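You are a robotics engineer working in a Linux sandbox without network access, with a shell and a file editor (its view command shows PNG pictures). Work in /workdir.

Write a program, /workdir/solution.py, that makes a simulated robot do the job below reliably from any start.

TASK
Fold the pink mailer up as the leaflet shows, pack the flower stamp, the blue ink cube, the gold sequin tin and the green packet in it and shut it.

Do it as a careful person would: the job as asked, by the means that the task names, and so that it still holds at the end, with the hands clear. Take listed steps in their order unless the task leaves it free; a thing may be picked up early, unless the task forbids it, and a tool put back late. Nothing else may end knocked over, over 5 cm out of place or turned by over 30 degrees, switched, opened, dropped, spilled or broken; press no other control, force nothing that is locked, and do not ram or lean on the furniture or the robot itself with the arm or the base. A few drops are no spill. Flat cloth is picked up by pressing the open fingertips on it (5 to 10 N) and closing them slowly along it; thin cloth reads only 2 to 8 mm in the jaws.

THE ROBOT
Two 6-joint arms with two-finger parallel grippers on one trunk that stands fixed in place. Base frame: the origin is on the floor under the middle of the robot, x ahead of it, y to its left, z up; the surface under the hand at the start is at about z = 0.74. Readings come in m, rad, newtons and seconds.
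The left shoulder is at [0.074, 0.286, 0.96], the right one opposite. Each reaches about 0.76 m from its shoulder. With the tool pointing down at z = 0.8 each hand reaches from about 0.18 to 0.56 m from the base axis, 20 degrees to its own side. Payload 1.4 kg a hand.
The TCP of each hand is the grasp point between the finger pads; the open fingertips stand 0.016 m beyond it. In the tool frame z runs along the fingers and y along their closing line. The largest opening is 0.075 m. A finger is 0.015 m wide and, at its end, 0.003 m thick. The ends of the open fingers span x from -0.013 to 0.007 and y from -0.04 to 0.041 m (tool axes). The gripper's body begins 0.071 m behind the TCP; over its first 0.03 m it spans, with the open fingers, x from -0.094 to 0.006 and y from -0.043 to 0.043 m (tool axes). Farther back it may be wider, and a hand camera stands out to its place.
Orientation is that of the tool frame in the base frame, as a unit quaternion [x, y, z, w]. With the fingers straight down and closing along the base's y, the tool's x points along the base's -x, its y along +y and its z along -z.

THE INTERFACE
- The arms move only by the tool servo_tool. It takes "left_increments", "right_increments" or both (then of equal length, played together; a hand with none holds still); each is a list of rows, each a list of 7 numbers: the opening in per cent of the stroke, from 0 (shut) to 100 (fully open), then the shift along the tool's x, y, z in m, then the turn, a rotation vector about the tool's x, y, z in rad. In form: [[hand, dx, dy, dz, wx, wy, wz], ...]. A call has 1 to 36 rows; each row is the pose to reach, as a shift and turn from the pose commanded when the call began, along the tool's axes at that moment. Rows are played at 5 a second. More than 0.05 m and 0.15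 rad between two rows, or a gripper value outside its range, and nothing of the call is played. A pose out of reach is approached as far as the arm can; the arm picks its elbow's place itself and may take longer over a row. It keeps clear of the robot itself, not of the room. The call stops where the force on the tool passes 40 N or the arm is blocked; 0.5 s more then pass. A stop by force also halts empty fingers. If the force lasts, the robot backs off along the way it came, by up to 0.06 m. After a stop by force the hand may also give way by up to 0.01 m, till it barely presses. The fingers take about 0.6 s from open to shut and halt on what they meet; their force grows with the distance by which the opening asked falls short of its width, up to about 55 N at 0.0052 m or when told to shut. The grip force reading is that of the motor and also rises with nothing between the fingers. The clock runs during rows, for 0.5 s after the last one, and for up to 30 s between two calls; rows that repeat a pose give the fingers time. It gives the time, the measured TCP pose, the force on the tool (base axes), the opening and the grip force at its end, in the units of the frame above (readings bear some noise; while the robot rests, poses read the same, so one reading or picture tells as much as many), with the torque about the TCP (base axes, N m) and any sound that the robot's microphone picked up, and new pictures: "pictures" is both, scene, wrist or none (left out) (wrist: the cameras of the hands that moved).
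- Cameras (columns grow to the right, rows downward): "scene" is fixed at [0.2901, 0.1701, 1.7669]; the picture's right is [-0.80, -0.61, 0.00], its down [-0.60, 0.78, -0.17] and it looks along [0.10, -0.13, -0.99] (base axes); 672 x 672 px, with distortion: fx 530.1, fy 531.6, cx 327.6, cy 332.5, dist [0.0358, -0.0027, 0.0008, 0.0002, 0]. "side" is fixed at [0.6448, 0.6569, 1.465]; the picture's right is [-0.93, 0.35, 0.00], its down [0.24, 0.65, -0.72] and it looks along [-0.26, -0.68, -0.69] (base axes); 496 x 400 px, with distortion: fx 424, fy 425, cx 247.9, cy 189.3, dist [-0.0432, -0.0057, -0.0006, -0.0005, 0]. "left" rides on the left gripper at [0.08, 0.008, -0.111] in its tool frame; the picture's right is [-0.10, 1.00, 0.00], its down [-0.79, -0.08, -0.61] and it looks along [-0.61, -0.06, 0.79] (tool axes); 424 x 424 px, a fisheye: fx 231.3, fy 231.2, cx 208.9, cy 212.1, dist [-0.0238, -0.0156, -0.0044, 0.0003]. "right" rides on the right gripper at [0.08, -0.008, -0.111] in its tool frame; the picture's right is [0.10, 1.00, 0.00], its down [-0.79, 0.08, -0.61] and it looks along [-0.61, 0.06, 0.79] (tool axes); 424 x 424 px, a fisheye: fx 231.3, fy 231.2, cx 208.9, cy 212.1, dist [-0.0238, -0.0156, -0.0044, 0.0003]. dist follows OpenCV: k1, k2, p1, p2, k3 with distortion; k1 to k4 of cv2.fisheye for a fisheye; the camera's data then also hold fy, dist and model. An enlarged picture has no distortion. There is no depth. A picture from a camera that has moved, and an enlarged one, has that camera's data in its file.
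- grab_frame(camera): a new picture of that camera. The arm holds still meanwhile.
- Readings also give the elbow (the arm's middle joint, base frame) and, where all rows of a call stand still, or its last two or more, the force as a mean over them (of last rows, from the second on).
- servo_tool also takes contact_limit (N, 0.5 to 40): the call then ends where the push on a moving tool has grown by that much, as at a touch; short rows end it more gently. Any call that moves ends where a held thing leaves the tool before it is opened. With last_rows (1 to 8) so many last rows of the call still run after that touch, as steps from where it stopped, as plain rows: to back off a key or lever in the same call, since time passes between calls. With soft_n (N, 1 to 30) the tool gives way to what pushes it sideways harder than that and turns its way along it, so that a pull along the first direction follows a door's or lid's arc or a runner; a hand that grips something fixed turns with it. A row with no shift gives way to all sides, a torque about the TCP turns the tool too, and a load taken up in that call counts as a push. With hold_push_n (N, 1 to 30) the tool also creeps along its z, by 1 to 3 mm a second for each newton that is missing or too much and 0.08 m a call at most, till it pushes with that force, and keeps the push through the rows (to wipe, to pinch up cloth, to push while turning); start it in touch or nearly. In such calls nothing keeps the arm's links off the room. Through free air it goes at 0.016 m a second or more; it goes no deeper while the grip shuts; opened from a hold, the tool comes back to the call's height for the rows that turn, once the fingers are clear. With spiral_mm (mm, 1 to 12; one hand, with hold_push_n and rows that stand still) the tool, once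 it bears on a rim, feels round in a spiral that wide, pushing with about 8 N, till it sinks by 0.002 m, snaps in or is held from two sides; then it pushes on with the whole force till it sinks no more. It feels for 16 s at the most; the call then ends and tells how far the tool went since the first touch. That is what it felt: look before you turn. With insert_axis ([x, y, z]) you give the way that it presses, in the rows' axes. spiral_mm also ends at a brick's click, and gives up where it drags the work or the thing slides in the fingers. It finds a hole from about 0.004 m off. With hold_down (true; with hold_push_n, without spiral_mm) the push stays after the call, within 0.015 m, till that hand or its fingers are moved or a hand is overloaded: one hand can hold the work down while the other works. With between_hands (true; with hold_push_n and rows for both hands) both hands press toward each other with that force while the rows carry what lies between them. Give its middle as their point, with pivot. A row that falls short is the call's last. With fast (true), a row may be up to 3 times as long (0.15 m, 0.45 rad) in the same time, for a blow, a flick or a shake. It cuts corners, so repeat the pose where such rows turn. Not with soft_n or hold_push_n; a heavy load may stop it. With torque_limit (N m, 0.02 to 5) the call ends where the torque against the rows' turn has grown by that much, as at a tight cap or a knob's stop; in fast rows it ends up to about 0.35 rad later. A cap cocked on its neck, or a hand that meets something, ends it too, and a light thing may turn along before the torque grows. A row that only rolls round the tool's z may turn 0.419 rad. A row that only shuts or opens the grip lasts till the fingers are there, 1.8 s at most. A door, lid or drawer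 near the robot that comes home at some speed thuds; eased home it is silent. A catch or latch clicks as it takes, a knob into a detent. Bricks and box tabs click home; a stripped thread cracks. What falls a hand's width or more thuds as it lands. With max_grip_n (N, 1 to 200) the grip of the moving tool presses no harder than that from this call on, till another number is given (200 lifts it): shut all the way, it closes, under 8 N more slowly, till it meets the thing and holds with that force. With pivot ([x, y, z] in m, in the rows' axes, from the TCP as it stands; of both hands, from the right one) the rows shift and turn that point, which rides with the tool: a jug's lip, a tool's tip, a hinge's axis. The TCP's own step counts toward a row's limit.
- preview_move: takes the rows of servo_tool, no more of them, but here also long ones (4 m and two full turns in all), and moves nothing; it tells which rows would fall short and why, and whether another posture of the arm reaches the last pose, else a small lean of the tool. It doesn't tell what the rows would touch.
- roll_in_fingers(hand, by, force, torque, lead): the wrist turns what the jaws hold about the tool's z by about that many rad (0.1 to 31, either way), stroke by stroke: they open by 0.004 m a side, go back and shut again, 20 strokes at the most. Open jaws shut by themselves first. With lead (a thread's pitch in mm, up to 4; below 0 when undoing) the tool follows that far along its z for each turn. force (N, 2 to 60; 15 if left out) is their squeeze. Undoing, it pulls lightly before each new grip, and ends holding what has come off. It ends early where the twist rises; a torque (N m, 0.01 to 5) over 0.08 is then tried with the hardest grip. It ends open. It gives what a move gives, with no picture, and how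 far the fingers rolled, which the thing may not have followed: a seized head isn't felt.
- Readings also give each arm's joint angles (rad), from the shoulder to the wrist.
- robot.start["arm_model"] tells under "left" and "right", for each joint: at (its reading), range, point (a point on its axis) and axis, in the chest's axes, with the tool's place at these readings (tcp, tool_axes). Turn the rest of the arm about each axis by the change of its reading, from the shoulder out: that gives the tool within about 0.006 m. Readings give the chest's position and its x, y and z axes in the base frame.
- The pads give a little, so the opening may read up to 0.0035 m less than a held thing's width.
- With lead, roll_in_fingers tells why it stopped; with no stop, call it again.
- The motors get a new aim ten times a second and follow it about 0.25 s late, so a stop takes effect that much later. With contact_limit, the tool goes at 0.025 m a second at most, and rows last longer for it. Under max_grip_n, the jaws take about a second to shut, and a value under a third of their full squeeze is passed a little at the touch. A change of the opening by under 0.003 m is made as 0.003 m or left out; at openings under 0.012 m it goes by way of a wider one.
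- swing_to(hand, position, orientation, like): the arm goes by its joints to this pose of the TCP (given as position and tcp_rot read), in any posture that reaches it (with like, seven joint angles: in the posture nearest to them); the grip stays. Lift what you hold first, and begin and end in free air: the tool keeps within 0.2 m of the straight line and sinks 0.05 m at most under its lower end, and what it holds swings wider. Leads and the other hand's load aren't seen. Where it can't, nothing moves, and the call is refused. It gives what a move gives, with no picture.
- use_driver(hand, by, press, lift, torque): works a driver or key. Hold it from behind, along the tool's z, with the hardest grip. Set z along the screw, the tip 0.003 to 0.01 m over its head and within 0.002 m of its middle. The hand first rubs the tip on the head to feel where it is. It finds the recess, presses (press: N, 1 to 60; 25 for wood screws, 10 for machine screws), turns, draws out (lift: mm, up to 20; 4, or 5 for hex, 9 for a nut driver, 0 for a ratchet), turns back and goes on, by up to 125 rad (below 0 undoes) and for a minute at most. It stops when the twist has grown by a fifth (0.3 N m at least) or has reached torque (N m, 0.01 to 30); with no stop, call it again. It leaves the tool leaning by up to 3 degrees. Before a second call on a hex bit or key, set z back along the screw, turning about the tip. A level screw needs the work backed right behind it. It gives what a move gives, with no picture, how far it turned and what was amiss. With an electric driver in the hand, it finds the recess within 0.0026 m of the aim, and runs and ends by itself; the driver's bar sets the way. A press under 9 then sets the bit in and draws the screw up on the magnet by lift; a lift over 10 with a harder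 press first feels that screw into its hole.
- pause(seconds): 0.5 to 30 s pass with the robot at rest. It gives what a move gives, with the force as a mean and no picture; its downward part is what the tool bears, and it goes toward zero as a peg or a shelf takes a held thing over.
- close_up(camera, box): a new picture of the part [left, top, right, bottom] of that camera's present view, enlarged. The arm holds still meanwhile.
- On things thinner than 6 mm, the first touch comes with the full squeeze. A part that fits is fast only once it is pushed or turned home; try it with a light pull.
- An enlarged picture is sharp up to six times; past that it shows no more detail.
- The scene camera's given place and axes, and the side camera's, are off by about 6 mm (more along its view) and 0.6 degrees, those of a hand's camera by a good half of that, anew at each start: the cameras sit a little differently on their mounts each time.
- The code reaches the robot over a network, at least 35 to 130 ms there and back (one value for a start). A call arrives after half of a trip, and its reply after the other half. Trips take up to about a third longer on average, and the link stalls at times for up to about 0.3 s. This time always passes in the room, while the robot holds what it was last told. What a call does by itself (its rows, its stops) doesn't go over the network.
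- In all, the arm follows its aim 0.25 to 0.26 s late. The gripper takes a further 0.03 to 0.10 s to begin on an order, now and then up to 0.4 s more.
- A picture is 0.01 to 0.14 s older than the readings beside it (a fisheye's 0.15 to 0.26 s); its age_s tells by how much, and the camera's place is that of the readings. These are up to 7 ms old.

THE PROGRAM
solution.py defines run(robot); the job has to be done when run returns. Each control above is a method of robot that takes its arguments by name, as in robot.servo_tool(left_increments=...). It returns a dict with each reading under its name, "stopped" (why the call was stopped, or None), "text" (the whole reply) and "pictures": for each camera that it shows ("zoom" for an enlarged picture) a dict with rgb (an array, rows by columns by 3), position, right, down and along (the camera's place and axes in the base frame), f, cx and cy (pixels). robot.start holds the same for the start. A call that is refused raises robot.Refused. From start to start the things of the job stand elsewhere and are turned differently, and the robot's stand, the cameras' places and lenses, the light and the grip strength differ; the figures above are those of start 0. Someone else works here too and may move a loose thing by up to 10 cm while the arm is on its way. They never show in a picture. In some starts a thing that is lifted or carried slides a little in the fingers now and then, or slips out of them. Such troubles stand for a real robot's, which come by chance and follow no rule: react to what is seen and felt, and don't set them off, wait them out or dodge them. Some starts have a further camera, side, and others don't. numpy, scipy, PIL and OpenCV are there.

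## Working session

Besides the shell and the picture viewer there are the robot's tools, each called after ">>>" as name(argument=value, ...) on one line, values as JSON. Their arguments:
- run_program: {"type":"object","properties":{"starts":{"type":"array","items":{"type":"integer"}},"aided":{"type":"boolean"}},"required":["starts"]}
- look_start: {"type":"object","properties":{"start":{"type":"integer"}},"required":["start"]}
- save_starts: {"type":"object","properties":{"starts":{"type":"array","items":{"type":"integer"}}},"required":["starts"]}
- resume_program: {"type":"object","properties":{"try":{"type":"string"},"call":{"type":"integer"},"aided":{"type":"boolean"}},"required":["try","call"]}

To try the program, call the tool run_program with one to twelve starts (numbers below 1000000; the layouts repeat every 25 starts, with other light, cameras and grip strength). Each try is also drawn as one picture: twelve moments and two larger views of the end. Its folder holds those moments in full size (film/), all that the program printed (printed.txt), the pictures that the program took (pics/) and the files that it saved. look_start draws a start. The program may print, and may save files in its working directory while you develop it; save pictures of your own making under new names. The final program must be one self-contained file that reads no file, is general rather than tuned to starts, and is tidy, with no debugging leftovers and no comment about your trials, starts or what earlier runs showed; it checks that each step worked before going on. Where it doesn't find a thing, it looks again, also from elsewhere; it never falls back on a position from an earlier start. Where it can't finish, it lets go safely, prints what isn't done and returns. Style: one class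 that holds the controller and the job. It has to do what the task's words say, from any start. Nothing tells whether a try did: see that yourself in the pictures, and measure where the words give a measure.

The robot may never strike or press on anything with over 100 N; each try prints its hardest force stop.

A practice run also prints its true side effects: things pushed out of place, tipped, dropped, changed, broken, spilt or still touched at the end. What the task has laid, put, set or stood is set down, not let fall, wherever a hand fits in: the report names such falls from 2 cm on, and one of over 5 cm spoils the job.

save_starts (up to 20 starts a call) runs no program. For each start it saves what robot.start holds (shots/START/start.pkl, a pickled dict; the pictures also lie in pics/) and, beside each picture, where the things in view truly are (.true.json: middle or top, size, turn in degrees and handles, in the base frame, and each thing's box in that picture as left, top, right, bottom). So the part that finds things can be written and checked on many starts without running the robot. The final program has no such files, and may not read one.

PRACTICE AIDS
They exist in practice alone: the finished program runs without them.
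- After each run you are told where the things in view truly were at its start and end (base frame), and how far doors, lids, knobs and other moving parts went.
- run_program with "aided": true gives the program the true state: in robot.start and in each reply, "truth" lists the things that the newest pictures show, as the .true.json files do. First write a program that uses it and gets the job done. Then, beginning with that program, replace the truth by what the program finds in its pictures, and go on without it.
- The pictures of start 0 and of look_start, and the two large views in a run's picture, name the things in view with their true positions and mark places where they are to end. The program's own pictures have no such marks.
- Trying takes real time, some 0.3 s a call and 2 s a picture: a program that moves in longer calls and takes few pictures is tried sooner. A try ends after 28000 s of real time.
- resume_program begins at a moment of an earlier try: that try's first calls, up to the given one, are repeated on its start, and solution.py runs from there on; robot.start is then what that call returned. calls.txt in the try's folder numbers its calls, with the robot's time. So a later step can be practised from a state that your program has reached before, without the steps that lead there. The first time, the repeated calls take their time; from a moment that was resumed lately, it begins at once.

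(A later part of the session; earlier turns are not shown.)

```bash
cd /workdir; cat dev/help.py dev/prim.py dev/prim2.py dev/prim3.py dev/e48.py
```

```text
SG={'left':1,'right':-1}
def loc(d,h): c,B=d.e.box(); return (d.tip(h)[0]-c)@B*1000
def laim(d,h): c,B=d.e.box(); return (d.aim(h)[0]-c)@B*1000
def both(d,*pts,M=None,g=None,hands=SG,**kw):
    w={}
    for h in hands:
        s=SG[h]; S=np.diag([1,s,1]); w[h]=[(d.at(p[0],s*p[1],p[2]),None if M is None else d.ori(S@M@S),g) for p in pts]
    return d.go(**w,**kw)
def touch(d,pts,z=4,need=2.5):
    z={h:z for h in pts}; todo=list(pts)
    for k in range(8):
        d.go(**{h:[(d.at(*pts[h],z[h]),)] for h in todo},hold=1)
        todo=[h for h in todo if loc(d,h)[2]-z[h]<need]
        if not todo: break
        for h in todo: z[h]-=2
    for h in pts:
        R=d.tip(h)[1]; d.off[h]=d.off[h]+A(0,0,loc(d,h)[2]/1000/-R[2,2])
    print('off',d.off)
def look(d,cams=('left','right','scene'),radii=(14,10,6,4,3,3),sh=.003):
    if sh: d.e.shifted(sh,sh*300)
    info=d.e.observe([d.pic(c) for c in cams],radii); c,B=d.e.box(); print('   look',info,np.round(c,4),round(np.degrees(np.arctan2(B[1,0],B[0,0])),2))
def W(d,p=None,M=None,g=None,F=None):
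    return (None if p is None else d.at(*p),None if M is None else d.ori(M),g,None if F is None else d.e.box()[1]@A(*F))
def one(d,h,*pts,M=None,g=None,F=None,**kw):
    return d.go(**{h:[W(d,p,M,g,F) for p in pts]},**kw)
def two(d,L,R,ML=None,MR=None,g=None,**kw):
    return d.go(**{h:[W(d,p,M,g) for p in pts] for h,pts,M in(('left',L,ML),('right',R,MR))},**kw)
def azim(d,h,p):
    v=(d.at(*p)-d.e.kin[h].pt[0])@d.e.box()[1]; return np.degrees(np.arctan2(v[1],v[0]))
def reach(d,h,pts,M,margin=.015):
    K=d.e.kin[h]; q=d.q[h]
    for p in pts:
        R=d.ori(M); P=d.at(*p)-R@d.off[h]; u=(P-K.pt[0])*A(1,1,0); q,e,f=d.e.command(h,P+margin*u/np.linalg.norm(u),R,q)
        if e>.001 or f>.5: return False
    return True
def first(d,h,pts,Ms):
    for k,M in enumerate(Ms):
        if reach(d,h,pts,M): print('   posture',h,k); return M
    raise RuntimeError('no posture '+h)
def hold(d,h,H,N=20,p0=8,g=100,M=None,z=3):
    d.off[h]=A(.006,0,.016)
    if M is None: M=first(d,h,[(*H,0),(*H,40)],[Rz(azim(d,h,(*H,0)))@Ry(-p) for p in range(p0,50,4)])
    d.go(**{h:[W(d,(*H,z+30),M,g),W(d,(*H,z+8))]})
    d.go(**{h:[W(d,(*H,z-1)),W(d,F=(0,0,-N))]},step=.005)
def unhold(d,h,up=35):
    p=laim(d,h); d.go(**{h:[W(d,F=(0,0,0)),W(d,(p[0],p[1],p[2]+up))]})
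UP=A(0,0,1)
def nrm(v): return v/np.linalg.norm(v)
def polar(H,u,a,r,back=0):
    a=np.radians(a); e=u*np.cos(a)+UP*np.sin(a); n=u*np.sin(a)-UP*np.cos(a)
    return H+e*r+n*back,e
def padoff(d,h,M,u,g):
    R=M@DOWN; sy=np.sign(R[:,1]@u); x=.006 if R[2,0]<-.05 else (-.0049 if R[2,0]>.05 else .0005)
    d.off[h]=A(x,sy*.0375*g/100,.016)
def strut(d,h,H,u,L,M,N,top,O,g=55,lead=3,dz=3.5):
    padoff(d,h,M,u,g); E=H+u*L
    one(d,h,E+u*5+UP*30,M=M,g=g); one(d,h,E+u*5+UP*8)
    one(d,h,E+u*3.5-UP*dz,step=.005,hold=1); one(d,h,E-UP*dz,F=-u*N,hold=1)
    w=[]
    for a in range(5,top+1,5):
        p,e=polar(H,u,a,L,1.5); w.append(W(d,p+UP*lead,F=-e*N))
    d.go(**{h:w},step=.003,pictures='wrist'); d.angles(O)
    p,e=polar(H,u,top-15,L+12)
    d.go(**{h:[W(d,p,F=(0,0,0)),W(d,p+u*20)]},step=.015,pictures='wrist',hold=1); d.angles(O)
def scoop(d,h,H,u,L,M,a0,top,O,g=55,N=4,dip=12,r1=None,wait=0,back=True):
    padoff(d,h,M,u,g); E,_=polar(H,u,a0,L,1.5); R=M@DOWN; slope=-(R[:,2]@u)/-R[2,2]
    z=max(4,E[2]-dip); T=E+(z-E[2])*(UP+u*slope); v=T-H; r0=np.linalg.norm(v); b0=np.degrees(np.arctan2(v[2],v@u)); r1=r1 or L-16
    one(d,h,T+u*22+UP*25,T+u*16,M=M,g=g); one(d,h,T,step=.006)
    w=[]
    for a in np.linspace(b0,top,int((top-b0)/8)+2):
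        t=np.clip((a-b0)/(70-b0),0,1); p,e=polar(H,u,a,r0+(r1-r0)*t,1.5*t+3*np.clip((a-90)/60,0,1)); w.append(W(d,p,F=-e*N*(1-t)))
    d.go(**{h:w},step=.008,pictures='wrist',hold=1); d.angles(O)
    if wait: d.call('pause',seconds=wait)
    if back:
        rest=.55*(top-12)
        d.go(**{h:[W(d,polar(H,u,a,r1,4)[0]) for a in np.linspace(top,rest-10,8)]+[W(d,polar(H,u,rest-10,L+15,14)[0]+UP*10)]},step=.015,pictures='wrist',hold=1); d.angles(O)
X,Y=A(1,0,0),A(0,1,0)
def fix(d):
    c,B=d.box(); d.e.x[BOX:BOX+2]=c[:2]; d.e.x[BOX+5]=np.arctan2(B[1,0],B[0,0])
def see(d,cams=('scene',),**k):
    t=d.tang(); d.e.bent(3,**t); look(d,cams,**k)
def hold(d,h,H,N=24,yaw=None,p0=8,g=100,z=3):
    d.off[h]=A(.006,0,.016)
    if yaw is None: yaw=azim(d,h,(*H,0))
    M=first(d,h,[(*H,0),(*H,40)],[Rz(yaw)@Ry(-p) for p in range(p0,50,4)])
    d.go(**{h:[W(d,(*H,z+30),M,g),W(d,(*H,z+8))]})
    F=N*.35; d.go(**{h:[W(d,(*H,z)),W(d,F=(0,0,-F))]},step=.005)
    for k in range(4):
        f=d.F(h)[2]
        if f>N-4: break
        F+=min(8,(N-f)*.55); d.go(**{h:[W(d,F=(0,0,-F))]})
OTHER={'left':'right','right':'left'}
def strut(d,h,H,u,L,M,N,top,O,g=55,lead=3,dz=2.5):
    padoff(d,h,M,u,g); E=H+u*L; o=OTHER[h]; F0=d.force[o]@d.e.box()[1]
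    one(d,h,E+u*5+UP*30,M=M,g=g); one(d,h,E+u*5+UP*8)
    one(d,h,E+u*4-UP*dz,step=.005,hold=1)
    ts=(.25,.5,.75,1)
    d.go(**{h:[W(d,E+u*4*(1-t)-UP*dz,F=-u*N*t) for t in ts],o:[W(d,F=F0+u*N*.5*t) for t in ts]},hold=1,pictures='wrist'); d.angles(O)
    w=[]
    for a in range(5,top+1,5):
        p,e=polar(H,u,a,L,1.5); w.append(W(d,p+UP*lead,F=-e*N))
    d.go(**{h:w[:4]},step=.003,pictures='wrist'); d.angles(O)
    d.go(**{h:w[4:]},step=.004,pictures='wrist'); d.angles(O)
    p,e=polar(H,u,top-15,L+12)
    d.go(**{h:[W(d,p,F=(0,0,0)),W(d,p+u*20)],o:[W(d,F=F0)]},step=.015,pictures='wrist',hold=1); d.angles(O)
def strut(d,h,H,u,L,M,N,top,O,g=55,lead=3,dz=2.5,down=6,step=.004):
    padoff(d,h,M,u,g); E=H+u*L; o=OTHER[h]; F0=d.force[o]@d.e.box()[1]
    one(d,h,E+u*5+UP*30,M=M,g=g); one(d,h,E+u*5+UP*8)
    one(d,h,E+u*4-UP*dz,step=.005,hold=1)
    ts=(.25,.5,.75,1)
    d.go(**{h:[W(d,E+u*4*(1-t)-UP*dz,F=-u*N*t-UP*down*t) for t in ts],o:[W(d,F=F0+u*N*.4*t) for t in ts]},hold=1,pictures='wrist'); d.angles(O)
    w=[]
    for a in range(5,top+1,5):
        p,e=polar(H,u,a,L,1.5); w.append(W(d,p+UP*lead,F=-e*N-UP*down*max(0,1-a/10)))
    d.go(**{h:w[:2]},step=step,pictures='wrist'); d.angles(O)
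    d.go(**{h:w[2:5]},step=step,pictures='wrist'); d.angles(O)
    d.go(**{h:w[5:]},step=step,pictures='wrist'); d.angles(O)
    p,e=polar(H,u,top-15,L+12)
    d.go(**{h:[W(d,p,F=(0,0,0)),W(d,p+u*20)],o:[W(d,F=F0)]},step=.015,pictures='wrist',hold=1); d.angles(O)
def over(d,h,H,u,a0,top,r0,r1,Mf,O,y=None,wait=2,back=3):
    """closed fingers push a flap from a0 to top"""
    def w(a,b=back):
        t=np.clip((a-a0)/(top-a0),0,1); return W(d,polar(H,u,a,r0+(r1-r0)*t,b)[0],Mf(t),0)
    d.go(**{h:[w(a) for a in np.linspace(a0,top,14)]},step=.012,pictures='both',hold=1); d.angles(O)
    if wait: d.call('pause',seconds=wait)
    return w
def mir(h,M): S=np.diag([1,SG[h],1]); return S@M@S
def mp(h,p): return A(p[0],SG[h]*p[1],p[2])
def front_ear(d,h,O,gap=9,wait=2):
    M=mir(h,Rx(-28)@Rz(-90)); d.off[h]=A(0,0,.016); z=36
    def w(a,g=75,r=40): a=np.radians(a); return W(d,mp(h,(-61.5+r*np.sin(a)-g/2,94.8+r*np.cos(a),z)),M,g/.75)
    d.go(**{h:[W(d,mp(h,(-115,190,100)),M,60),w(-35,45,48)]}); 
    d.go(**{h:[w(a,g) for a,g in((-15,45),(0,45),(20,45),(40,50),(60,55),(80,60),(100,60),(120,55),(140,45))]},step=.012,pictures='wrist'); d.angles(O)
    d.go(**{h:[W(d,mp(h,(-63.5+g/2,58,z)),M,g/.75) for g in(28,20,14,gap)]},hold=2,pictures='wrist'); d.angles(O)
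    d.call('pause',seconds=wait)
    d.go(**{h:[W(d,mp(h,(-63.5+20,58,z)),M,60),W(d,mp(h,(-43,90,z+60)))]},pictures='both'); d.angles(O)
def back_ear(d,h,O,top=150,lean=38,r=42,wait=2):
    d.off[h]=A(0,0,.010)
    def w(a,g,r=r,z=40): return W(d,mp(h,A(61.5,94.8,z)+Rz(a)@A(0,r,0)),mir(h,Rz(a-90)@Ry(-lean)),g)
    d.go(**{h:[w(0,60,r+60,110)]}); d.go(**{h:[w(0,60)]},pictures='wrist'); d.go(**{h:[w(0,7)]},hold=3); d.angles(O)
    for lo,hi in((0,90),(90,top)):
        d.go(**{h:[w(a,7) for a in np.linspace(lo,hi,9)[1:]]},pictures='both' if hi==top else 'wrist',turn=.13); d.angles(O)
    d.call('pause',seconds=wait)
    d.go(**{h:[w(a,7) for a in np.linspace(top,85,6)[1:]]+[w(85,25),w(85,25),w(80,25,r+40,95)]},pictures='both',turn=.13); d.angles(O)
def ear(d,h,end,O,top=150,r=42,z=38,wait=2,a0=0):
    """end +1 back, -1 front"""
    d.off[h]=A(0,0,.010); wall=d.tang()['back' if end>0 else 'front']
    def w(a,g,r=r,z=z,lean=90):
        p=A(end*(61.5+z/np.tan(np.radians(lean))),94.8,z)+Rz(end*a)@A(0,r,0); b=max(a,a0)
        return W(d,mp(h,p),mir(h,Rz(b-90)@Ry(-38) if end>0 else Rz(90-b)@Ry(-18)),g)
    d.go(**{h:[w(0,60,r+60,110) if end>0 else w(0,60,r+10,110,80)]}); d.go(**{h:[w(0,60,lean=wall)]},pictures='wrist')
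    d.go(**{h:[w(0,30,lean=wall),w(a0,7,lean=(90+wall)/2)]},hold=2); d.angles(O)
    for lo,hi in((a0,90),(90,top)):
        d.go(**{h:[w(a,7) for a in np.linspace(lo,hi,9)[1:]]},pictures='wrist',turn=.13); d.angles(O)
    d.call('pause',seconds=wait)
    d.go(**{h:[w(top-8,25),w(top-15,25)]+[w(a,25) for a in np.linspace(top-15,85,5)[1:]]+[w(85,35,r+(35 if end>0 else -10),100)]},pictures='both',turn=.13); d.angles(O)
def ear(d,h,end,O,top=145,r=44,z=36,wait=2,a0=0):
    """end +1 back, -1 front"""
    d.off[h]=A(0,0,.010); wall=d.tang()['back' if end>0 else 'front']
    def w(a,g,r=r,z=z,lean=82):
        p=A(end*(61.5+z/np.tan(np.radians(lean))),94.8,z)+Rz(end*a)@A(0,r,0); b=max(a,a0)
        return W(d,mp(h,p),mir(h,Rz(b-90)@Ry(-np.interp(a,(80,135),(38,22))) if end>0 else Rz(90-b)@Ry(-18)),g)
    d.go(**{h:[w(0,60,r+60,110) if end>0 else w(0,60,r+10,110)]}); d.go(**{h:[w(0,60,lean=wall)]},pictures='wrist')
    d.go(**{h:[w(0,30,lean=wall),w(a0,9)]},hold=2); d.angles(O)
    for lo,hi in((a0,90),(90,top)):
        d.go(**{h:[w(a,9) for a in np.linspace(lo,hi,9)[1:]]},pictures='wrist',turn=.13); d.angles(O)
    d.call('pause',seconds=wait)
    d.go(**{h:[w(top-8,25),w(top-15,25)]+[w(a,25) for a in np.linspace(top-15,85,5)[1:]]+[w(85,35,r+(25 if end>0 else -10),95)]},pictures='both',turn=.13); d.angles(O)
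def ear(d,h,end,O,top=145,r=44,z=26,wait=2,a0=0):
    """end +1 back, -1 front"""
    d.off[h]=A(0,0,.016); wall=d.tang()['back' if end>0 else 'front']
    def w(a,gap,r=r,z=z,lean=82):
        p=A(end*(61.5+z/np.tan(np.radians(lean))),94.8,z)+Rz(end*a)@A(0,r,0); b=max(a,a0)
        if end>0:
            t=np.clip((a-80)/25,0,1); gap=max(gap,7+23*t); p=p+t*A(-5+6*np.clip((a-105)/40,0,1),2-gap/2,0)
        return W(d,mp(h,p),mir(h,Rz(min(b,90)-90)@Ry(-38) if end>0 else Rz(90-b)@Ry(-18)),gap/.75)
    d.go(**{h:[w(0,45,r+60,110) if end>0 else w(0,45,r+10,110)]}); d.go(**{h:[w(0,45,lean=wall)]},pictures='wrist')
    d.go(**{h:[w(0,22,lean=wall),w(a0,7)]},hold=2); d.angles(O)
    for lo,hi in((a0,90),(90,top)):
        d.go(**{h:[w(a,7) for a in np.linspace(lo,hi,9)[1:]]},pictures='wrist',turn=.13); d.angles(O)
    d.call('pause',seconds=wait)
    d.go(**{h:[w(top-8,19),w(top-15,19)]+[w(a,19) for a in np.linspace(top-15,80,5)[1:]]+[w(80,25,r+(35 if end>0 else 0),95)]},pictures='both',turn=.13); d.angles(O)
def grab_front(d,h,O,y=50,z=32,pitch=35,wall=None):
    d.off[h]=A(0,0,.016); wall=wall or d.tang()['front']; M=mir(h,Rz(-90)@Ry(-pitch))
    def w(lean,gap,y=y,z=z): return W(d,mp(h,(-61.5-z/np.tan(np.radians(lean)),y,z)),M,gap/.75)
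    d.go(**{h:[w(80,45,y+25,105),w(wall-4,45,y+10,70),w(wall,45)]})
    d.go(**{h:[w(wall,20),w(88,8),w(88,0)]},hold=3,max_grip_n=30); d.angles(O)
    def tilt(a,F=0):
        T=Rx(-a); p=A(0,98.2,0)+T@(A(-62.6,y,z)-A(0,98.2,0))
        return W(d,mp(h,p),mir(h,T)@M,None,(0,0,-F))
    return tilt
def chain(d,h,O,tilt,x=-8,pitch=24,r=44):
    o=OTHER[h]; d.off[h]=A(0,0,.016)
    def w(y,z,lean,gap=0,pitch=pitch):
        M=Rx(-lean)@Ry(-pitch); return W(d,mp(h,A(x,y,z)+M@Y*gap/2),mir(h,M),gap/.75)
    d.go(**{h:[w(250,70,42,0,10),w(250,12,42,0,10)],o:[tilt(7)]},pictures='both'); d.angles(O)
    d.go(**{h:[w(214,9,42,0,10)]},step=.01,pictures='wrist'); d.go(**{o:[tilt(0),tilt(0,8)]},turn=.04,pictures='wrist'); d.angles(O)
    def up(a): t=a/90; p,_=polar(A(0,98.2,1.5),Y,a,116-2*t,4*t); return w(p[1],p[2],42,0,10+(pitch-10)*min(1,1.5*t))
    d.go(**{h:[up(a) for a in np.linspace(4,50,6)[1:]]},step=.012,pictures='wrist'); d.angles(O)
    d.go(**{h:[up(a) for a in np.linspace(50,90,6)[1:]]},step=.012,pictures='both'); d.angles(O)
    def roll(a):
        t=np.radians(min(90,a*.65)); c=A(0,98.2-6.8*np.sin(t),64.6+6.8*np.cos(t))
        p,_=polar(c,Y,90+a,r,np.interp(a,(0,90,180),(4,2.5,1.5))); lean=np.interp(a,(0,70,110,160),(42,20,15,0))
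        gap=np.interp(a,(10,70),(0,70)) if a<95 else (np.interp(a,(95,130,170),(114,102,99.7))-p[1])/np.cos(np.radians(lean))
        return w(p[1],p[2],lean,gap)
    for lo,hi in((0,50),(50,90),(90,130),(130,165)):
        d.go(**{h:[roll(a) for a in np.linspace(lo,hi,6)[1:]]},step=.008,pictures='wrist'); d.angles(O)
    d.go(**{h:[w(94.8-g/2,24,0,g) for g in(16,13,10,7)]},hold=3,pictures='both'); d.angles(O); print(d.r[h+'_grasp_force'])
    d.go(**{h:[w(94.8-15,24,0,30),w(94.8-15,24,0,30),w(94.8-15,100,0,30)]},pictures='both'); d.angles(O)
def settle(d,h,n=2,lim=9):
    for k in range(n):
        e=(d.aim(h)[0]-d.tip(h)[0])*A(1,1,0); F=d.force[h]+e*260; F*=min(1,lim/(np.linalg.norm(F)+1e-9))
        d.go(**{h:[(None,None,None,F)]},hold=1,pictures='wrist')
def drag(d,x,y,hd,pts={'left':(0,150),'right':(0,-150)},N=5):
    c0,B0=d.e.box(); h0=np.degrees(np.arctan2(B0[1,0],B0[0,0]))
    M={'left':Rx(-10),'right':Rx(20)@Ry(-12)}
    for h in pts: d.off[h]=A(0,0,.016)
    def pose(h,t,z,F=0):
        c=c0+(A(x,y,c0[2])-c0)*t; B=Rz(h0+(hd-h0)*t); return (c+B@A(*pts[h],z)/1000,B@M[h]@DOWN,0,A(0,0,-F))
    d.go(**{h:[pose(h,0,70),pose(h,0,12)] for h in pts})
    d.go(**{h:[pose(h,0,3),pose(h,0,3,N)] for h in pts},step=.005,hold=1)
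    d.go(**{h:[pose(h,1,3,N)] for h in pts},step=.012,turn=.05,hold=2)
    d.go(**{h:[pose(h,1,3),pose(h,1,90)] for h in pts},pictures='both')
    d.e.x[BOX:BOX+2]=x,y; d.e.x[BOX+5]=np.radians(hd); d.angles('front back')
def start(d,O):
    h='left'; P0=12
    M=Rx(-50)@Ry(-P0); n=Rx(-50)@Y; d.off[h]=A(.006,0,.016)
    def w(y,z,gap): return W(d,A(196,y,z)-n*gap/2,M,gap/.75)
    d.go(left=[w(160,40,28),w(152,5,28)]); d.go(left=[w(120,5,28)],step=.01)
    G=A(196,87.4,1.5)+Rx(38)@A(0,28,0)
    d.go(left=[W(d,G,M,12),W(d,G,M,0)],hold=6,step=.008,max_grip_n=14,pictures='wrist'); d.angles(O); print(d.r['left_grasp_force'])
    unhold(d,'right',50)
    H=(-95,-15); MR=Rx(25)@Rz(90)
    d.go(right=[W(d,(*H,40),MR,50),W(d,(*H,11))]); d.go(right=[W(d,(*H,3)),W(d,F=(0,0,-12))],step=.005)
    def at(a,b): return W(d,A(-61.5,0,1.5)+Ry(-a)@(A(123,0,0)+Ry(-b)@(G-A(61.5,0,1.5))),Ry(-a-b)@M)
    d.go(left=[at(a,min(5,a/6)) for a in np.linspace(0,70,12)[1:]],step=.02,pictures='wrist'); d.angles(O)
    d.go(left=[at(a,5) for a in(60,50,40,32)],step=.03); unhold(d,'right',50)
    d.go(left=[at(a,5) for a in(20,10,0)],right=[W(d,(-40,-60,70),Rz(25)@Ry(-28),100)],step=.02,pictures='both'); d.angles(O)
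    fix(d)
    hold(d,'right',(-22,-45),yaw=25,p0=28); d.angles(O)
    def lid(b,F=0):
        wing=np.interp(b,(10,90),(38,2)); T=Ry(-b)@Rx(wing-38)
        return W(d,A(61.5,0,3)+Ry(-b)@(A(0,87.4,0)+Rx(wing-38)@(G-A(61.5,87.4,1.5))),T@M@Ry(np.interp(b,(5,90),(0,P0+52))),None,Ry(-b)@UP*F)
< truncated lines 244-326 >
...ll,0)]},hold=4,max_grip_n=35); d.go(**{h:[w(88)]},pictures='both',turn=.06); d.angles(O)
    return w
def rise(d,h,O,tilt,x=-8,pitch=24):
    o=OTHER[h]; d.off[h]=A(0,0,.016)
    def w(y,z,lean,gap=0,pitch=pitch):
        M=Rx(-lean)@Ry(-pitch); return W(d,mp(h,A(x,y,z)+M@Y*gap/2),mir(h,M),gap/.75)
    d.go(**{h:[w(255,90,42,0,10),w(255,12,42,0,10)]}); d.go(**{o:[tilt(7)]},pictures='both',turn=.06); d.angles(O)
    d.go(**{h:[w(214,9,42,0,10)]},step=.01,pictures='wrist'); d.go(**{o:[tilt(0),tilt(0,8)]},turn=.04,pictures='wrist'); d.angles(O)
    def up(a): t=a/90; p,_=polar(A(0,98.2,1.5),Y,a,116-2*t,4*t); return w(p[1],p[2],42,0,10+(pitch-10)*min(1,1.5*t))
    d.go(**{h:[up(a) for a in np.linspace(4,50,6)[1:]]},step=.012,pictures='wrist'); d.angles(O)
    d.go(**{h:[up(a) for a in np.linspace(50,90,6)[1:]]},step=.012,pictures='both'); d.angles(O)
def roll(d,h,O,x=-8,pitch=24,r=44):
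    def w(y,z,lean,gap=0,pitch=pitch):
        M=Rx(-lean)@Ry(-pitch); return W(d,mp(h,A(x,y,z)+M@Y*gap/2),mir(h,M),gap/.75)
    def roll(a):
        t=np.radians(min(90,a*.65)); c=A(0,98.2-6.8*np.sin(t),64.6+6.8*np.cos(t))
        p,_=polar(c,Y,90+a,r,np.interp(a,(0,90,180),(4,2.5,1.5))); lean=np.interp(a,(0,70,110,160),(42,20,15,0))
        gap=np.interp(a,(10,70),(0,70)) if a<95 else (np.interp(a,(95,130,170),(114,102,99.7))-p[1])/np.cos(np.radians(lean))
        return w(p[1],p[2],lean,gap)
    for lo,hi in((0,50),(50,90),(90,130),(130,165)):
        d.go(**{h:[roll(a) for a in np.linspace(lo,hi,6)[1:]]},step=.008,pictures='wrist'); d.angles(O)
    d.go(**{h:[w(94.8-g/2,24,0,g) for g in(16,13,10,7)]},hold=3,pictures='both'); d.angles(O); print(d.r[h+'_grasp_force'])
    d.go(**{h:[w(94.8-15,24,0,30),w(94.8-15,24,0,30),w(94.8-15,100,0,30)]},pictures='both'); d.angles(O)
def ear(d,h,end,O,wait=5,r=44,u=30):
    d.off[h]=A(0,0,.016); wall=d.tang()['back' if end>0 else 'front']
    def w(a,out=0,up=0,F=0):
        th=wall-np.interp(a,(90,150),(0,12)); E=A(end*np.cos(np.radians(th)),0,np.sin(np.radians(th))); V=A(-end*E[2],0,end*E[0])
        c,s=np.cos(np.radians(a)),np.sin(np.radians(a)); n=Y*s-V*c
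        p=A(end*61.5,94.8+out,1.5)+E*u+r*(Y*c+V*s)+n*(6 if end>0 else 4); p[2]=max(p[2],24)+up
        M=Rx(-np.interp(a,(60,100,135),(50,25,8)))@Ry(-np.interp(a,(0,60,100,135),(15,45,45,39))) if end>0 else Rz(-90)@Ry(-33)
        return W(d,mp(h,p),mir(h,M),0,mp(h,-n*F))
    a0=-35 if end>0 else -42; top=148 if end>0 else 146
    d.go(**{h:[w(a0,70 if end>0 else 30,75),w(a0,45 if end>0 else 10,10),w(a0)]})
    d.go(**{h:[w(a,F=1) for a in np.linspace(a0,90,9)[1:]]},step=.015,pictures='wrist'); d.angles(O)
    d.go(**{h:[w(a,F=1.3) for a in np.linspace(90,top,6)[1:]]},step=.015,pictures='wrist',hold=1); d.angles(O)
    d.call('pause',seconds=wait)
    d.go(**{h:[w(a) for a in np.linspace(top,70,6)[1:]]+[w(70,15,10),w(70,25,75)]},pictures='both'); d.angles(O)
def press_ears(d,h,O,lean=5,N=12):
    M=Rz(-90)@Ry(-lean); d.off[h]=A(-.045,0,.016-.036)
    def w(z,gap,F=0): return W(d,mp(h,(0,94.8,z)),mir(h,M),gap/.75,(0,0,-F))
    d.go(**{h:[w(120,75),w(76,75)]},pictures='wrist'); d.angles(O)
    d.go(**{h:[w(69,72),w(67,54),w(62,34)]},step=.002,pictures='wrist'); d.angles(O)
    d.go(**{h:[w(56,16)]},step=.002,pictures='wrist',hold=1); d.angles(O)
    for z in (54,52,50,48,46):
        d.go(**{h:[w(z,14)]},hold=1,pictures='wrist'); d.angles(O)
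        if d.F(h)[2]>N: break
def under(d,h,O,tilt,x=-8):
    o=OTHER[h]; d.off[h]=A(0,0,.016); M=mir(h,Rx(-42)@Ry(-10))
    d.go(**{h:[W(d,mp(h,(x,255,90)),M,0),W(d,mp(h,(x,255,12)))]}); d.go(**{o:[tilt(7)]},pictures='both',turn=.06); d.angles(O)
    d.go(**{h:[W(d,mp(h,(x,214,9)))]},step=.01,pictures='wrist'); d.go(**{o:[tilt(0)]},turn=.04,pictures='wrist'); d.angles(O)
def lift(d,h,O,x=-8,pitch=24):
    def up(a): t=a/90; p,_=polar(A(x,98.2,1.5),Y,a,116-2*t,4*t); return W(d,mp(h,p),mir(h,Rx(-42)@Ry(-10-(pitch-10)*min(1,1.5*t))),0)
    d.go(**{h:[up(a) for a in np.linspace(4,50,6)[1:]]},step=.012,pictures='wrist'); d.angles(O)
    d.go(**{h:[up(a) for a in np.linspace(50,90,6)[1:]]},step=.012,pictures='both'); d.angles(O)
def grab_front(d,h,O,y=55,z=32,pitch=35,wall=None,to=86):
    d.off[h]=A(0,0,.016); wall=wall or d.tang()['front']; M=mir(h,Rz(-90)@Ry(-pitch))
    def w(lean,gap,y=y,z=z): return W(d,mp(h,(-61.5-z/np.tan(np.radians(lean)),y,z)),Ry(lean-90)@M if gap<10 else M,gap/.75)
    d.go(**{h:[w(80,40,y+25,105),w(wall-4,40,y+10,70),w(wall,40)]})
    d.go(**{h:[w(wall,20),w(to,8),w(to,0)]},hold=3,max_grip_n=30)
    def tilt(a,F=0):
        T=Rx(-a); p=A(0,98.2,0)+T@(A(-61.5-z/np.tan(np.radians(to)),y,z)-A(0,98.2,0))
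        return W(d,mp(h,p),mir(h,T)@Ry(to-90)@M,None,(0,0,-F))
    d.go(**{h:[tilt(0,4)]},pictures='wrist'); d.angles(O)
    return tilt
def drop_front(d,h):
    p=laim(d,h); d.go(**{h:[W(d,F=(0,0,0)),W(d,g=45),W(d),W(d),W(d,p+mp(h,(-4,10,45))),W(d,mp(h,(-40,150,130)))]},max_grip_n=200,pictures='both')
def ear(d,h,end,O,wait=5,r=44,u=30,wall=None):
    d.off[h]=A(0,0,.016); wall=wall or d.tang()['back' if end>0 else 'front']
    def w(a,out=0,up=0,F=0):
        th=wall-np.interp(a,(90,150),(0,12))*(end>0); E=A(end*np.cos(np.radians(th)),0,np.sin(np.radians(th))); V=A(-end*E[2],0,end*E[0])
        c,s=np.cos(np.radians(a)),np.sin(np.radians(a)); n=Y*s-V*c
        p=A(end*61.5,94.8+out,1.5)+E*u+r*(Y*c+V*s)+n*(6 if end>0 else 4); p[2]=max(p[2],24)+up
        M=Rx(-np.interp(a,(60,100,135),(50,25,8)))@Ry(-np.interp(a,(0,60,100,135),(15,45,45,39))) if end>0 else Rz(-90)@Ry(-33)
        return W(d,mp(h,p),mir(h,M),0,mp(h,-n*F))
    a0=-35 if end>0 else -42; top=148 if end>0 else 150
    d.go(**{h:[w(a0,70 if end>0 else 30,75),w(a0,45 if end>0 else 10,10),w(a0)]})
    d.go(**{h:[w(a,F=1) for a in np.linspace(a0,90,9)[1:]]},step=.015,pictures='wrist'); d.angles(O)
    d.go(**{h:[w(a,F=1.3) for a in np.linspace(90,top,6)[1:]]},step=.015,pictures='wrist',hold=1); d.angles(O)
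    d.call('pause',seconds=wait)
    d.go(**{h:[w(a) for a in np.linspace(top,70,6)[1:]]+[w(70,15,10),w(70,25,75)]},pictures='both'); d.angles(O)
def crush(d,h,w,a0,O,N=12):
    for a in np.arange(a0,a0+25,3):
        d.go(**{h:[w(a)]},hold=1,pictures='wrist'); d.angles(O)
        if d.F(h)[2]>N: break
    d.call('pause',seconds=7); return a
def back(d,O):
    h='left'; d.off[h]=A(0,0,.016); a0=d.tang()['back']-16
    Mf=lambda a:Rx(np.interp(a,(90,150),(-50,-22)))@Ry(-5)
    def w(a,F=1,out=0):
        return W(d,polar(A(61.5,np.interp(a,(70,110),(70,40))+out,1.5),X,a,np.interp(a,(60,100,135),(75,60,54)),6)[0],Mf(a),0,Ry(-a)@UP*F*np.interp(a,(70,135),(0,3.5)))
    d.go(left=[w(a0,0,110)]); d.go(left=[w(a0,0)],step=.015,pictures='wrist'); d.angles(O)
    for lo,hi in((a0,100),(100,142)):
        d.go(left=[w(a) for a in np.linspace(lo,hi,7)[1:]],step=.012,pictures='wrist'); d.angles(O)
    top=crush(d,h,w,145,O)
    d.go(left=[w(a,0) for a in np.linspace(top,66,10)[1:]]+[w(66,0,110)],step=.02,pictures='both'); d.angles(O)
def front(d,O):
    h='left'; M=Rx(-33)@Ry(-18)@Rz(-90); H=A(-61.5,48,1.5)
    unhold(d,'right',90)
    d.go(left=[W(d,(-20,190,120)),W(d,(-60,150,140),M,40)],right=[W(d,(10,-100,110),Rz(90)@Ry(-42),10)],pictures='both')
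    fix(d); see(d,('left','right','scene'))
    hold(d,'right',(14,-42),yaw=90,p0=42,N=27,g=10)
    padoff(d,h,M,-X,40); a0=d.tang()['front']; E,_=polar(H,-X,a0,62.8,1.5); T=E+A(3,0,-12)
    one(d,h,T-X*22+UP*30,T-X*16,M=M,g=40); one(d,h,T,step=.006)
    def w(a,F=1): return W(d,polar(H,-X,a,np.interp(a,(20,70),(56,54)),1.5)[0]+UP*3,F=Ry(a)@UP*F*np.interp(a,(20,60,135),(0,2,3.5)))
    d.go(left=[w(a) for a in np.linspace(a0-5,90,8)],step=.01,pictures='wrist'); d.angles(O)
    d.go(left=[w(a) for a in np.linspace(90,138,7)[1:]],step=.01,pictures='wrist',hold=1); d.angles(O)
    top=crush(d,h,w,142,O)
    d.go(left=[w(a,0) for a in np.linspace(top,66,8)]+[W(d,polar(H,-X,60,80,14)[0]+UP*10)],step=.015,pictures='wrist',hold=1); d.angles(O)
    unhold(d,'right',90)
    d.go(left=[W(d,(-60,190,130))],right=[W(d,(-40,-120,110))],pictures='both'); fix(d); d.angles(O)
def back(d,O,top=153):
    h='left'; d.off[h]=A(.006,0,.016); a0=d.tang()['back']-22
    def w(a,F=1,out=0):
        M=Rx(-np.interp(a,(90,105,125,137),(62,48,20,0)))@Ry(-np.interp(a,(80,100),(8,0)))
        p=polar(A(61.5,np.interp(a,(80,130),(72,30))+out,1.5),X,a,np.interp(a,(40,90,115),(52,35,54)),np.interp(a,(100,137),(3,0)))[0]
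        return W(d,p,M,0,A(-1,0,0)*F*np.interp(a,(70,135,150),(0,2.5,4)))
    d.go(left=[w(a0,0,110)]); d.go(left=[w(a0,0)],step=.015,pictures='wrist'); d.angles(O)
    for lo,hi in((a0,75),(75,100),(100,120),(120,137)):
        d.go(left=[w(a) for a in np.linspace(lo,hi,5)[1:]],step=.012,pictures='wrist'); d.angles(O)
    for a in range(141,170,4):
        d.go(left=[w(a)],hold=1,pictures='wrist'); d.angles(O)
        if d.tang()['back']>top: break
    d.call('pause',seconds=7)
    d.go(left=[w(a,0) for a in np.linspace(a,76,12)[1:]]+[w(70,0,110)],step=.02,pictures='both'); d.angles(O)
def front(d,O):
    h='left'; M=Rx(-33)@Ry(-18)@Rz(-90); H=A(-61.5,48,1.5)
    unhold(d,'right',90)
    d.go(left=[W(d,(-20,190,120)),W(d,(-60,150,140),M,40)],right=[W(d,(10,-100,110),Rz(90)@Ry(-42),10)],pictures='both')
    fix(d); see(d,('left','right','scene'))
    hold(d,'right',(10,-42),yaw=90,p0=42,N=22,g=10)
    padoff(d,h,M,-X,40); a0=d.tang()['front']; E,_=polar(H,-X,a0,62.8,1.5); T=E+A(3,0,-12)
    one(d,h,T-X*22+UP*30,T-X*16,M=M,g=40); one(d,h,T,step=.006)
    def w(a,F=1): return W(d,polar(H,-X,a,np.interp(a,(20,70),(56,54)),1.5)[0]+UP*3,F=Ry(a)@UP*F*np.interp(a,(20,60,135),(0,2,3.5)))
    d.go(left=[w(a) for a in np.linspace(a0-5,138,14)],step=.01,pictures='wrist',hold=1); d.angles(O)
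    d.call('pause',seconds=6)
    d.go(left=[w(a,0) for a in np.linspace(130,62,8)]+[W(d,polar(H,-X,60,80,14)[0]+UP*10)],step=.015,pictures='wrist',hold=1); d.angles(O)
    unhold(d,'right',90)
    d.go(left=[W(d,(-60,190,130))],right=[W(d,(-40,-120,110))],pictures='both'); fix(d); d.angles(O)
def repush(d,h,O,to=96):
    d.off[h]=A(.006,0,.016); M=mir(h,Rx(-62)@Ry(-12))
    def w(a,out=0,F=0): return W(d,mp(h,polar(A(61.5,78+out,1.5),X,a,np.interp(a,(40,90),(52,38)),3)[0]),M,0,(-F,0,0))
    d.go(**{h:[w(45,100)]}); d.go(**{h:[w(45)]},step=.015,pictures='wrist'); d.angles(O)
    d.go(**{h:[w(a,F=2) for a in np.linspace(45,to,6)[1:]]},step=.01,hold=1,pictures='wrist'); d.angles(O)
    d.go(**{h:[w(65),w(65,100)]},pictures='both'); d.angles(O)
def rollw(d,h,x=-8,pitch=24,r=44):
    def w(y,z,lean,gap=0,pitch=pitch):
        M=Rx(-lean)@Ry(-pitch); return W(d,mp(h,A(x,y,z)+M@Y*gap/2),mir(h,M),gap/.75)
    def roll(a):
        t=np.radians(min(90,a*.65)); c=A(0,98.2-6.8*np.sin(t),64.6+6.8*np.cos(t))
        p,_=polar(c,Y,90+a,r,np.interp(a,(0,90,180),(4,2.5,1.5))); lean=np.interp(a,(0,70,110,160),(42,20,15,0))
        gap=np.interp(a,(10,70),(0,70)) if a<95 else (np.interp(a,(95,130,170),(114,102,99.7))-p[1])/np.cos(np.radians(lean))
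        return w(p[1],p[2],lean,gap)
    return w,roll
def earpt(end,th,e,u=50.1,i=47):
    th,e=np.radians([th,e]); v=i*np.sin(e)
    return A(end*(61.5+u*np.cos(th)-v*np.sin(th)),94.8+i*np.cos(e),1.5+u*np.sin(th)+v*np.cos(th))
def tips(d,h,O,N=8):
    t=d.tang(); S='L' if h=='left' else 'R'; d.off[h]=A(.0005,0,.016)
    def w(th,dz=0,F=0):
        b=earpt(1,max(th,t['back']),t['bear'+S]); f=earpt(-1,max(th,t['front']),t['fear'+S]); v=b-f
        p=(b+f)/2; p[2]=earpt(1,th,90)[2]+dz
        return W(d,mp(h,p),mir(h,Rz(-90+np.degrees(np.arctan2(v[1],v[0])))@Ry(-4)),(np.hypot(v[0],v[1])-3)/.75,(0,0,-F))
    a0=min(t['back'],t['front'])
    d.go(**{h:[w(a0,50),w(a0,9)]},pictures='wrist'); d.angles(O)
    for lo,hi in((a0,75),(75,84),(84,91)):
        d.go(**{h:[w(a) for a in np.linspace(lo,hi,4)[lo>a0:]]},step=.003,pictures='wrist',hold=1); d.angles(O)
    d.go(**{h:[w(91,0,N*.4)]},pictures='wrist',hold=1); d.angles(O)
def front(d,O,top=154):
    h='left'; M=Rx(-33)@Ry(-18)@Rz(-90); H=A(-61.5,48,1.5)
    unhold(d,'right',90)
    d.go(left=[W(d,(-20,190,120)),W(d,(-60,150,140),M,40)],right=[W(d,(10,-100,110),Rz(90)@Ry(-42),10)],pictures='both')
    fix(d); see(d,('left','right','scene'))
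    hold(d,'right',(16,-42),yaw=90,p0=42,N=24,g=10)
    padoff(d,h,M,-X,40); a0=d.tang()['front']; E,_=polar(H,-X,a0,62.8,1.5); T=E+A(3,0,-12)
    one(d,h,T-X*22+UP*30,T-X*16,M=M,g=40); one(d,h,T,step=.006)
    def w(a,F=1): return W(d,polar(H,-X,a,np.interp(a,(20,70),(56,54)),1.5)[0]+UP*3,F=Ry(a)@UP*F*np.interp(a,(20,60,135),(0,2,3.5)))
    d.go(left=[w(a) for a in np.linspace(a0-5,142,14)],step=.01,pictures='wrist',hold=1); d.angles(O)
    for a in range(147,175,4):
        d.go(left=[w(a)],hold=1,pictures='wrist'); d.angles(O)
        if d.tang()['front']>top or d.F(h)[2]>25: break
    d.call('pause',seconds=7)
    d.go(left=[w(a,0) for a in np.linspace(a,70,8)]+[W(d,polar(H,-X,60,80,14)[0]+UP*10)],step=.015,pictures='wrist',hold=1); d.angles(O)
    unhold(d,'right',90)
    d.go(left=[W(d,(-60,190,130))],right=[W(d,(-40,-120,110))],pictures='both'); fix(d); d.angles(O)
def tang(s):
    t={n:s.truth['pink mailer '+k]['now'] for n,k in TRUE.items() if 'pink mailer '+k in s.truth}
    for n,e in(('front','fear'),('back','bear')):
        v=max((s.truth['pink mailer '+TRUE[e+k]] for k in 'LR'),key=lambda v:v['n'])
        if v['n']>s.truth['pink mailer '+TRUE[n]]['n']:
            a=np.array(v['axis']); a=a*np.sign(a[2])@s.box()[1]; t[n]=np.degrees(np.arctan2(a[2],a[0]*(1 if n=='back' else -1)))
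    return t
def angles(s,only):
    m=s.truth['pink mailer']; t=s.tang()
    print('   ang:',' '.join(f"{n}={t[n]:.1f}{'' if s.truth['pink mailer '+TRUE[n]]['n']==s.n else '*'}" for n in only.split() if n in t),'|',m['centre'],m['yaw']+90,m['tilt'])
Dev.tang=tang; Dev.angles=angles
def run(robot):
    d=Bot(robot,('064_start12',64)); O='front back fearL fearR'
    fix(d); front(d,O); O='front back wingL fearL bearL fearR bearR'
    see(d,('left','right','scene')); h='left'
    grab_front(d,'right',O); fix(d)
    ear(d,h,1,O); ear(d,h,-1,O,wall=86); fix(d)
    tilt=grab_front(d,'left',O,wall=86); drop_front(d,'right'); d.angles(O); fix(d)
    h='right'
    ear(d,h,1,O); ear(d,h,-1,O,wall=86); fix(d)
    O='front back fearR bearR bearL outerR topR innerR'
    under(d,h,O,tilt); lift(d,h,O); w,roll=rollw(d,h)
    d.go(**{h:[roll(a) for a in np.linspace(0,45,6)[1:]]},step=.008,pictures='wrist'); d.angles(O)
    drop_front(d,'left'); d.angles(O); fix(d)
    g=grab_ear(d,'left',O,d.tang()['back']); d.go(left=[g(90,F=5)],pictures='wrist'); d.angles(O)
    for lo,hi in((45,65),(65,85),(85,105),(105,130),(130,150),(150,165)):
        d.go(**{h:[roll(a) for a in np.linspace(lo,hi,4)[1:]]},step=.008,pictures='wrist'); d.angles(O)
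    d.go(**{h:[w(94.8-g/2,24,0,g) for g in(16,13,10,7)]},hold=3,pictures='both'); d.angles(O); print(d.r[h+'_grasp_force'])
    d.go(**{h:[w(94.8-15,24,0,30),w(94.8-15,24,0,30),w(94.8-15,100,0,30)]},pictures='both'); d.angles(O)
    d.save()
```

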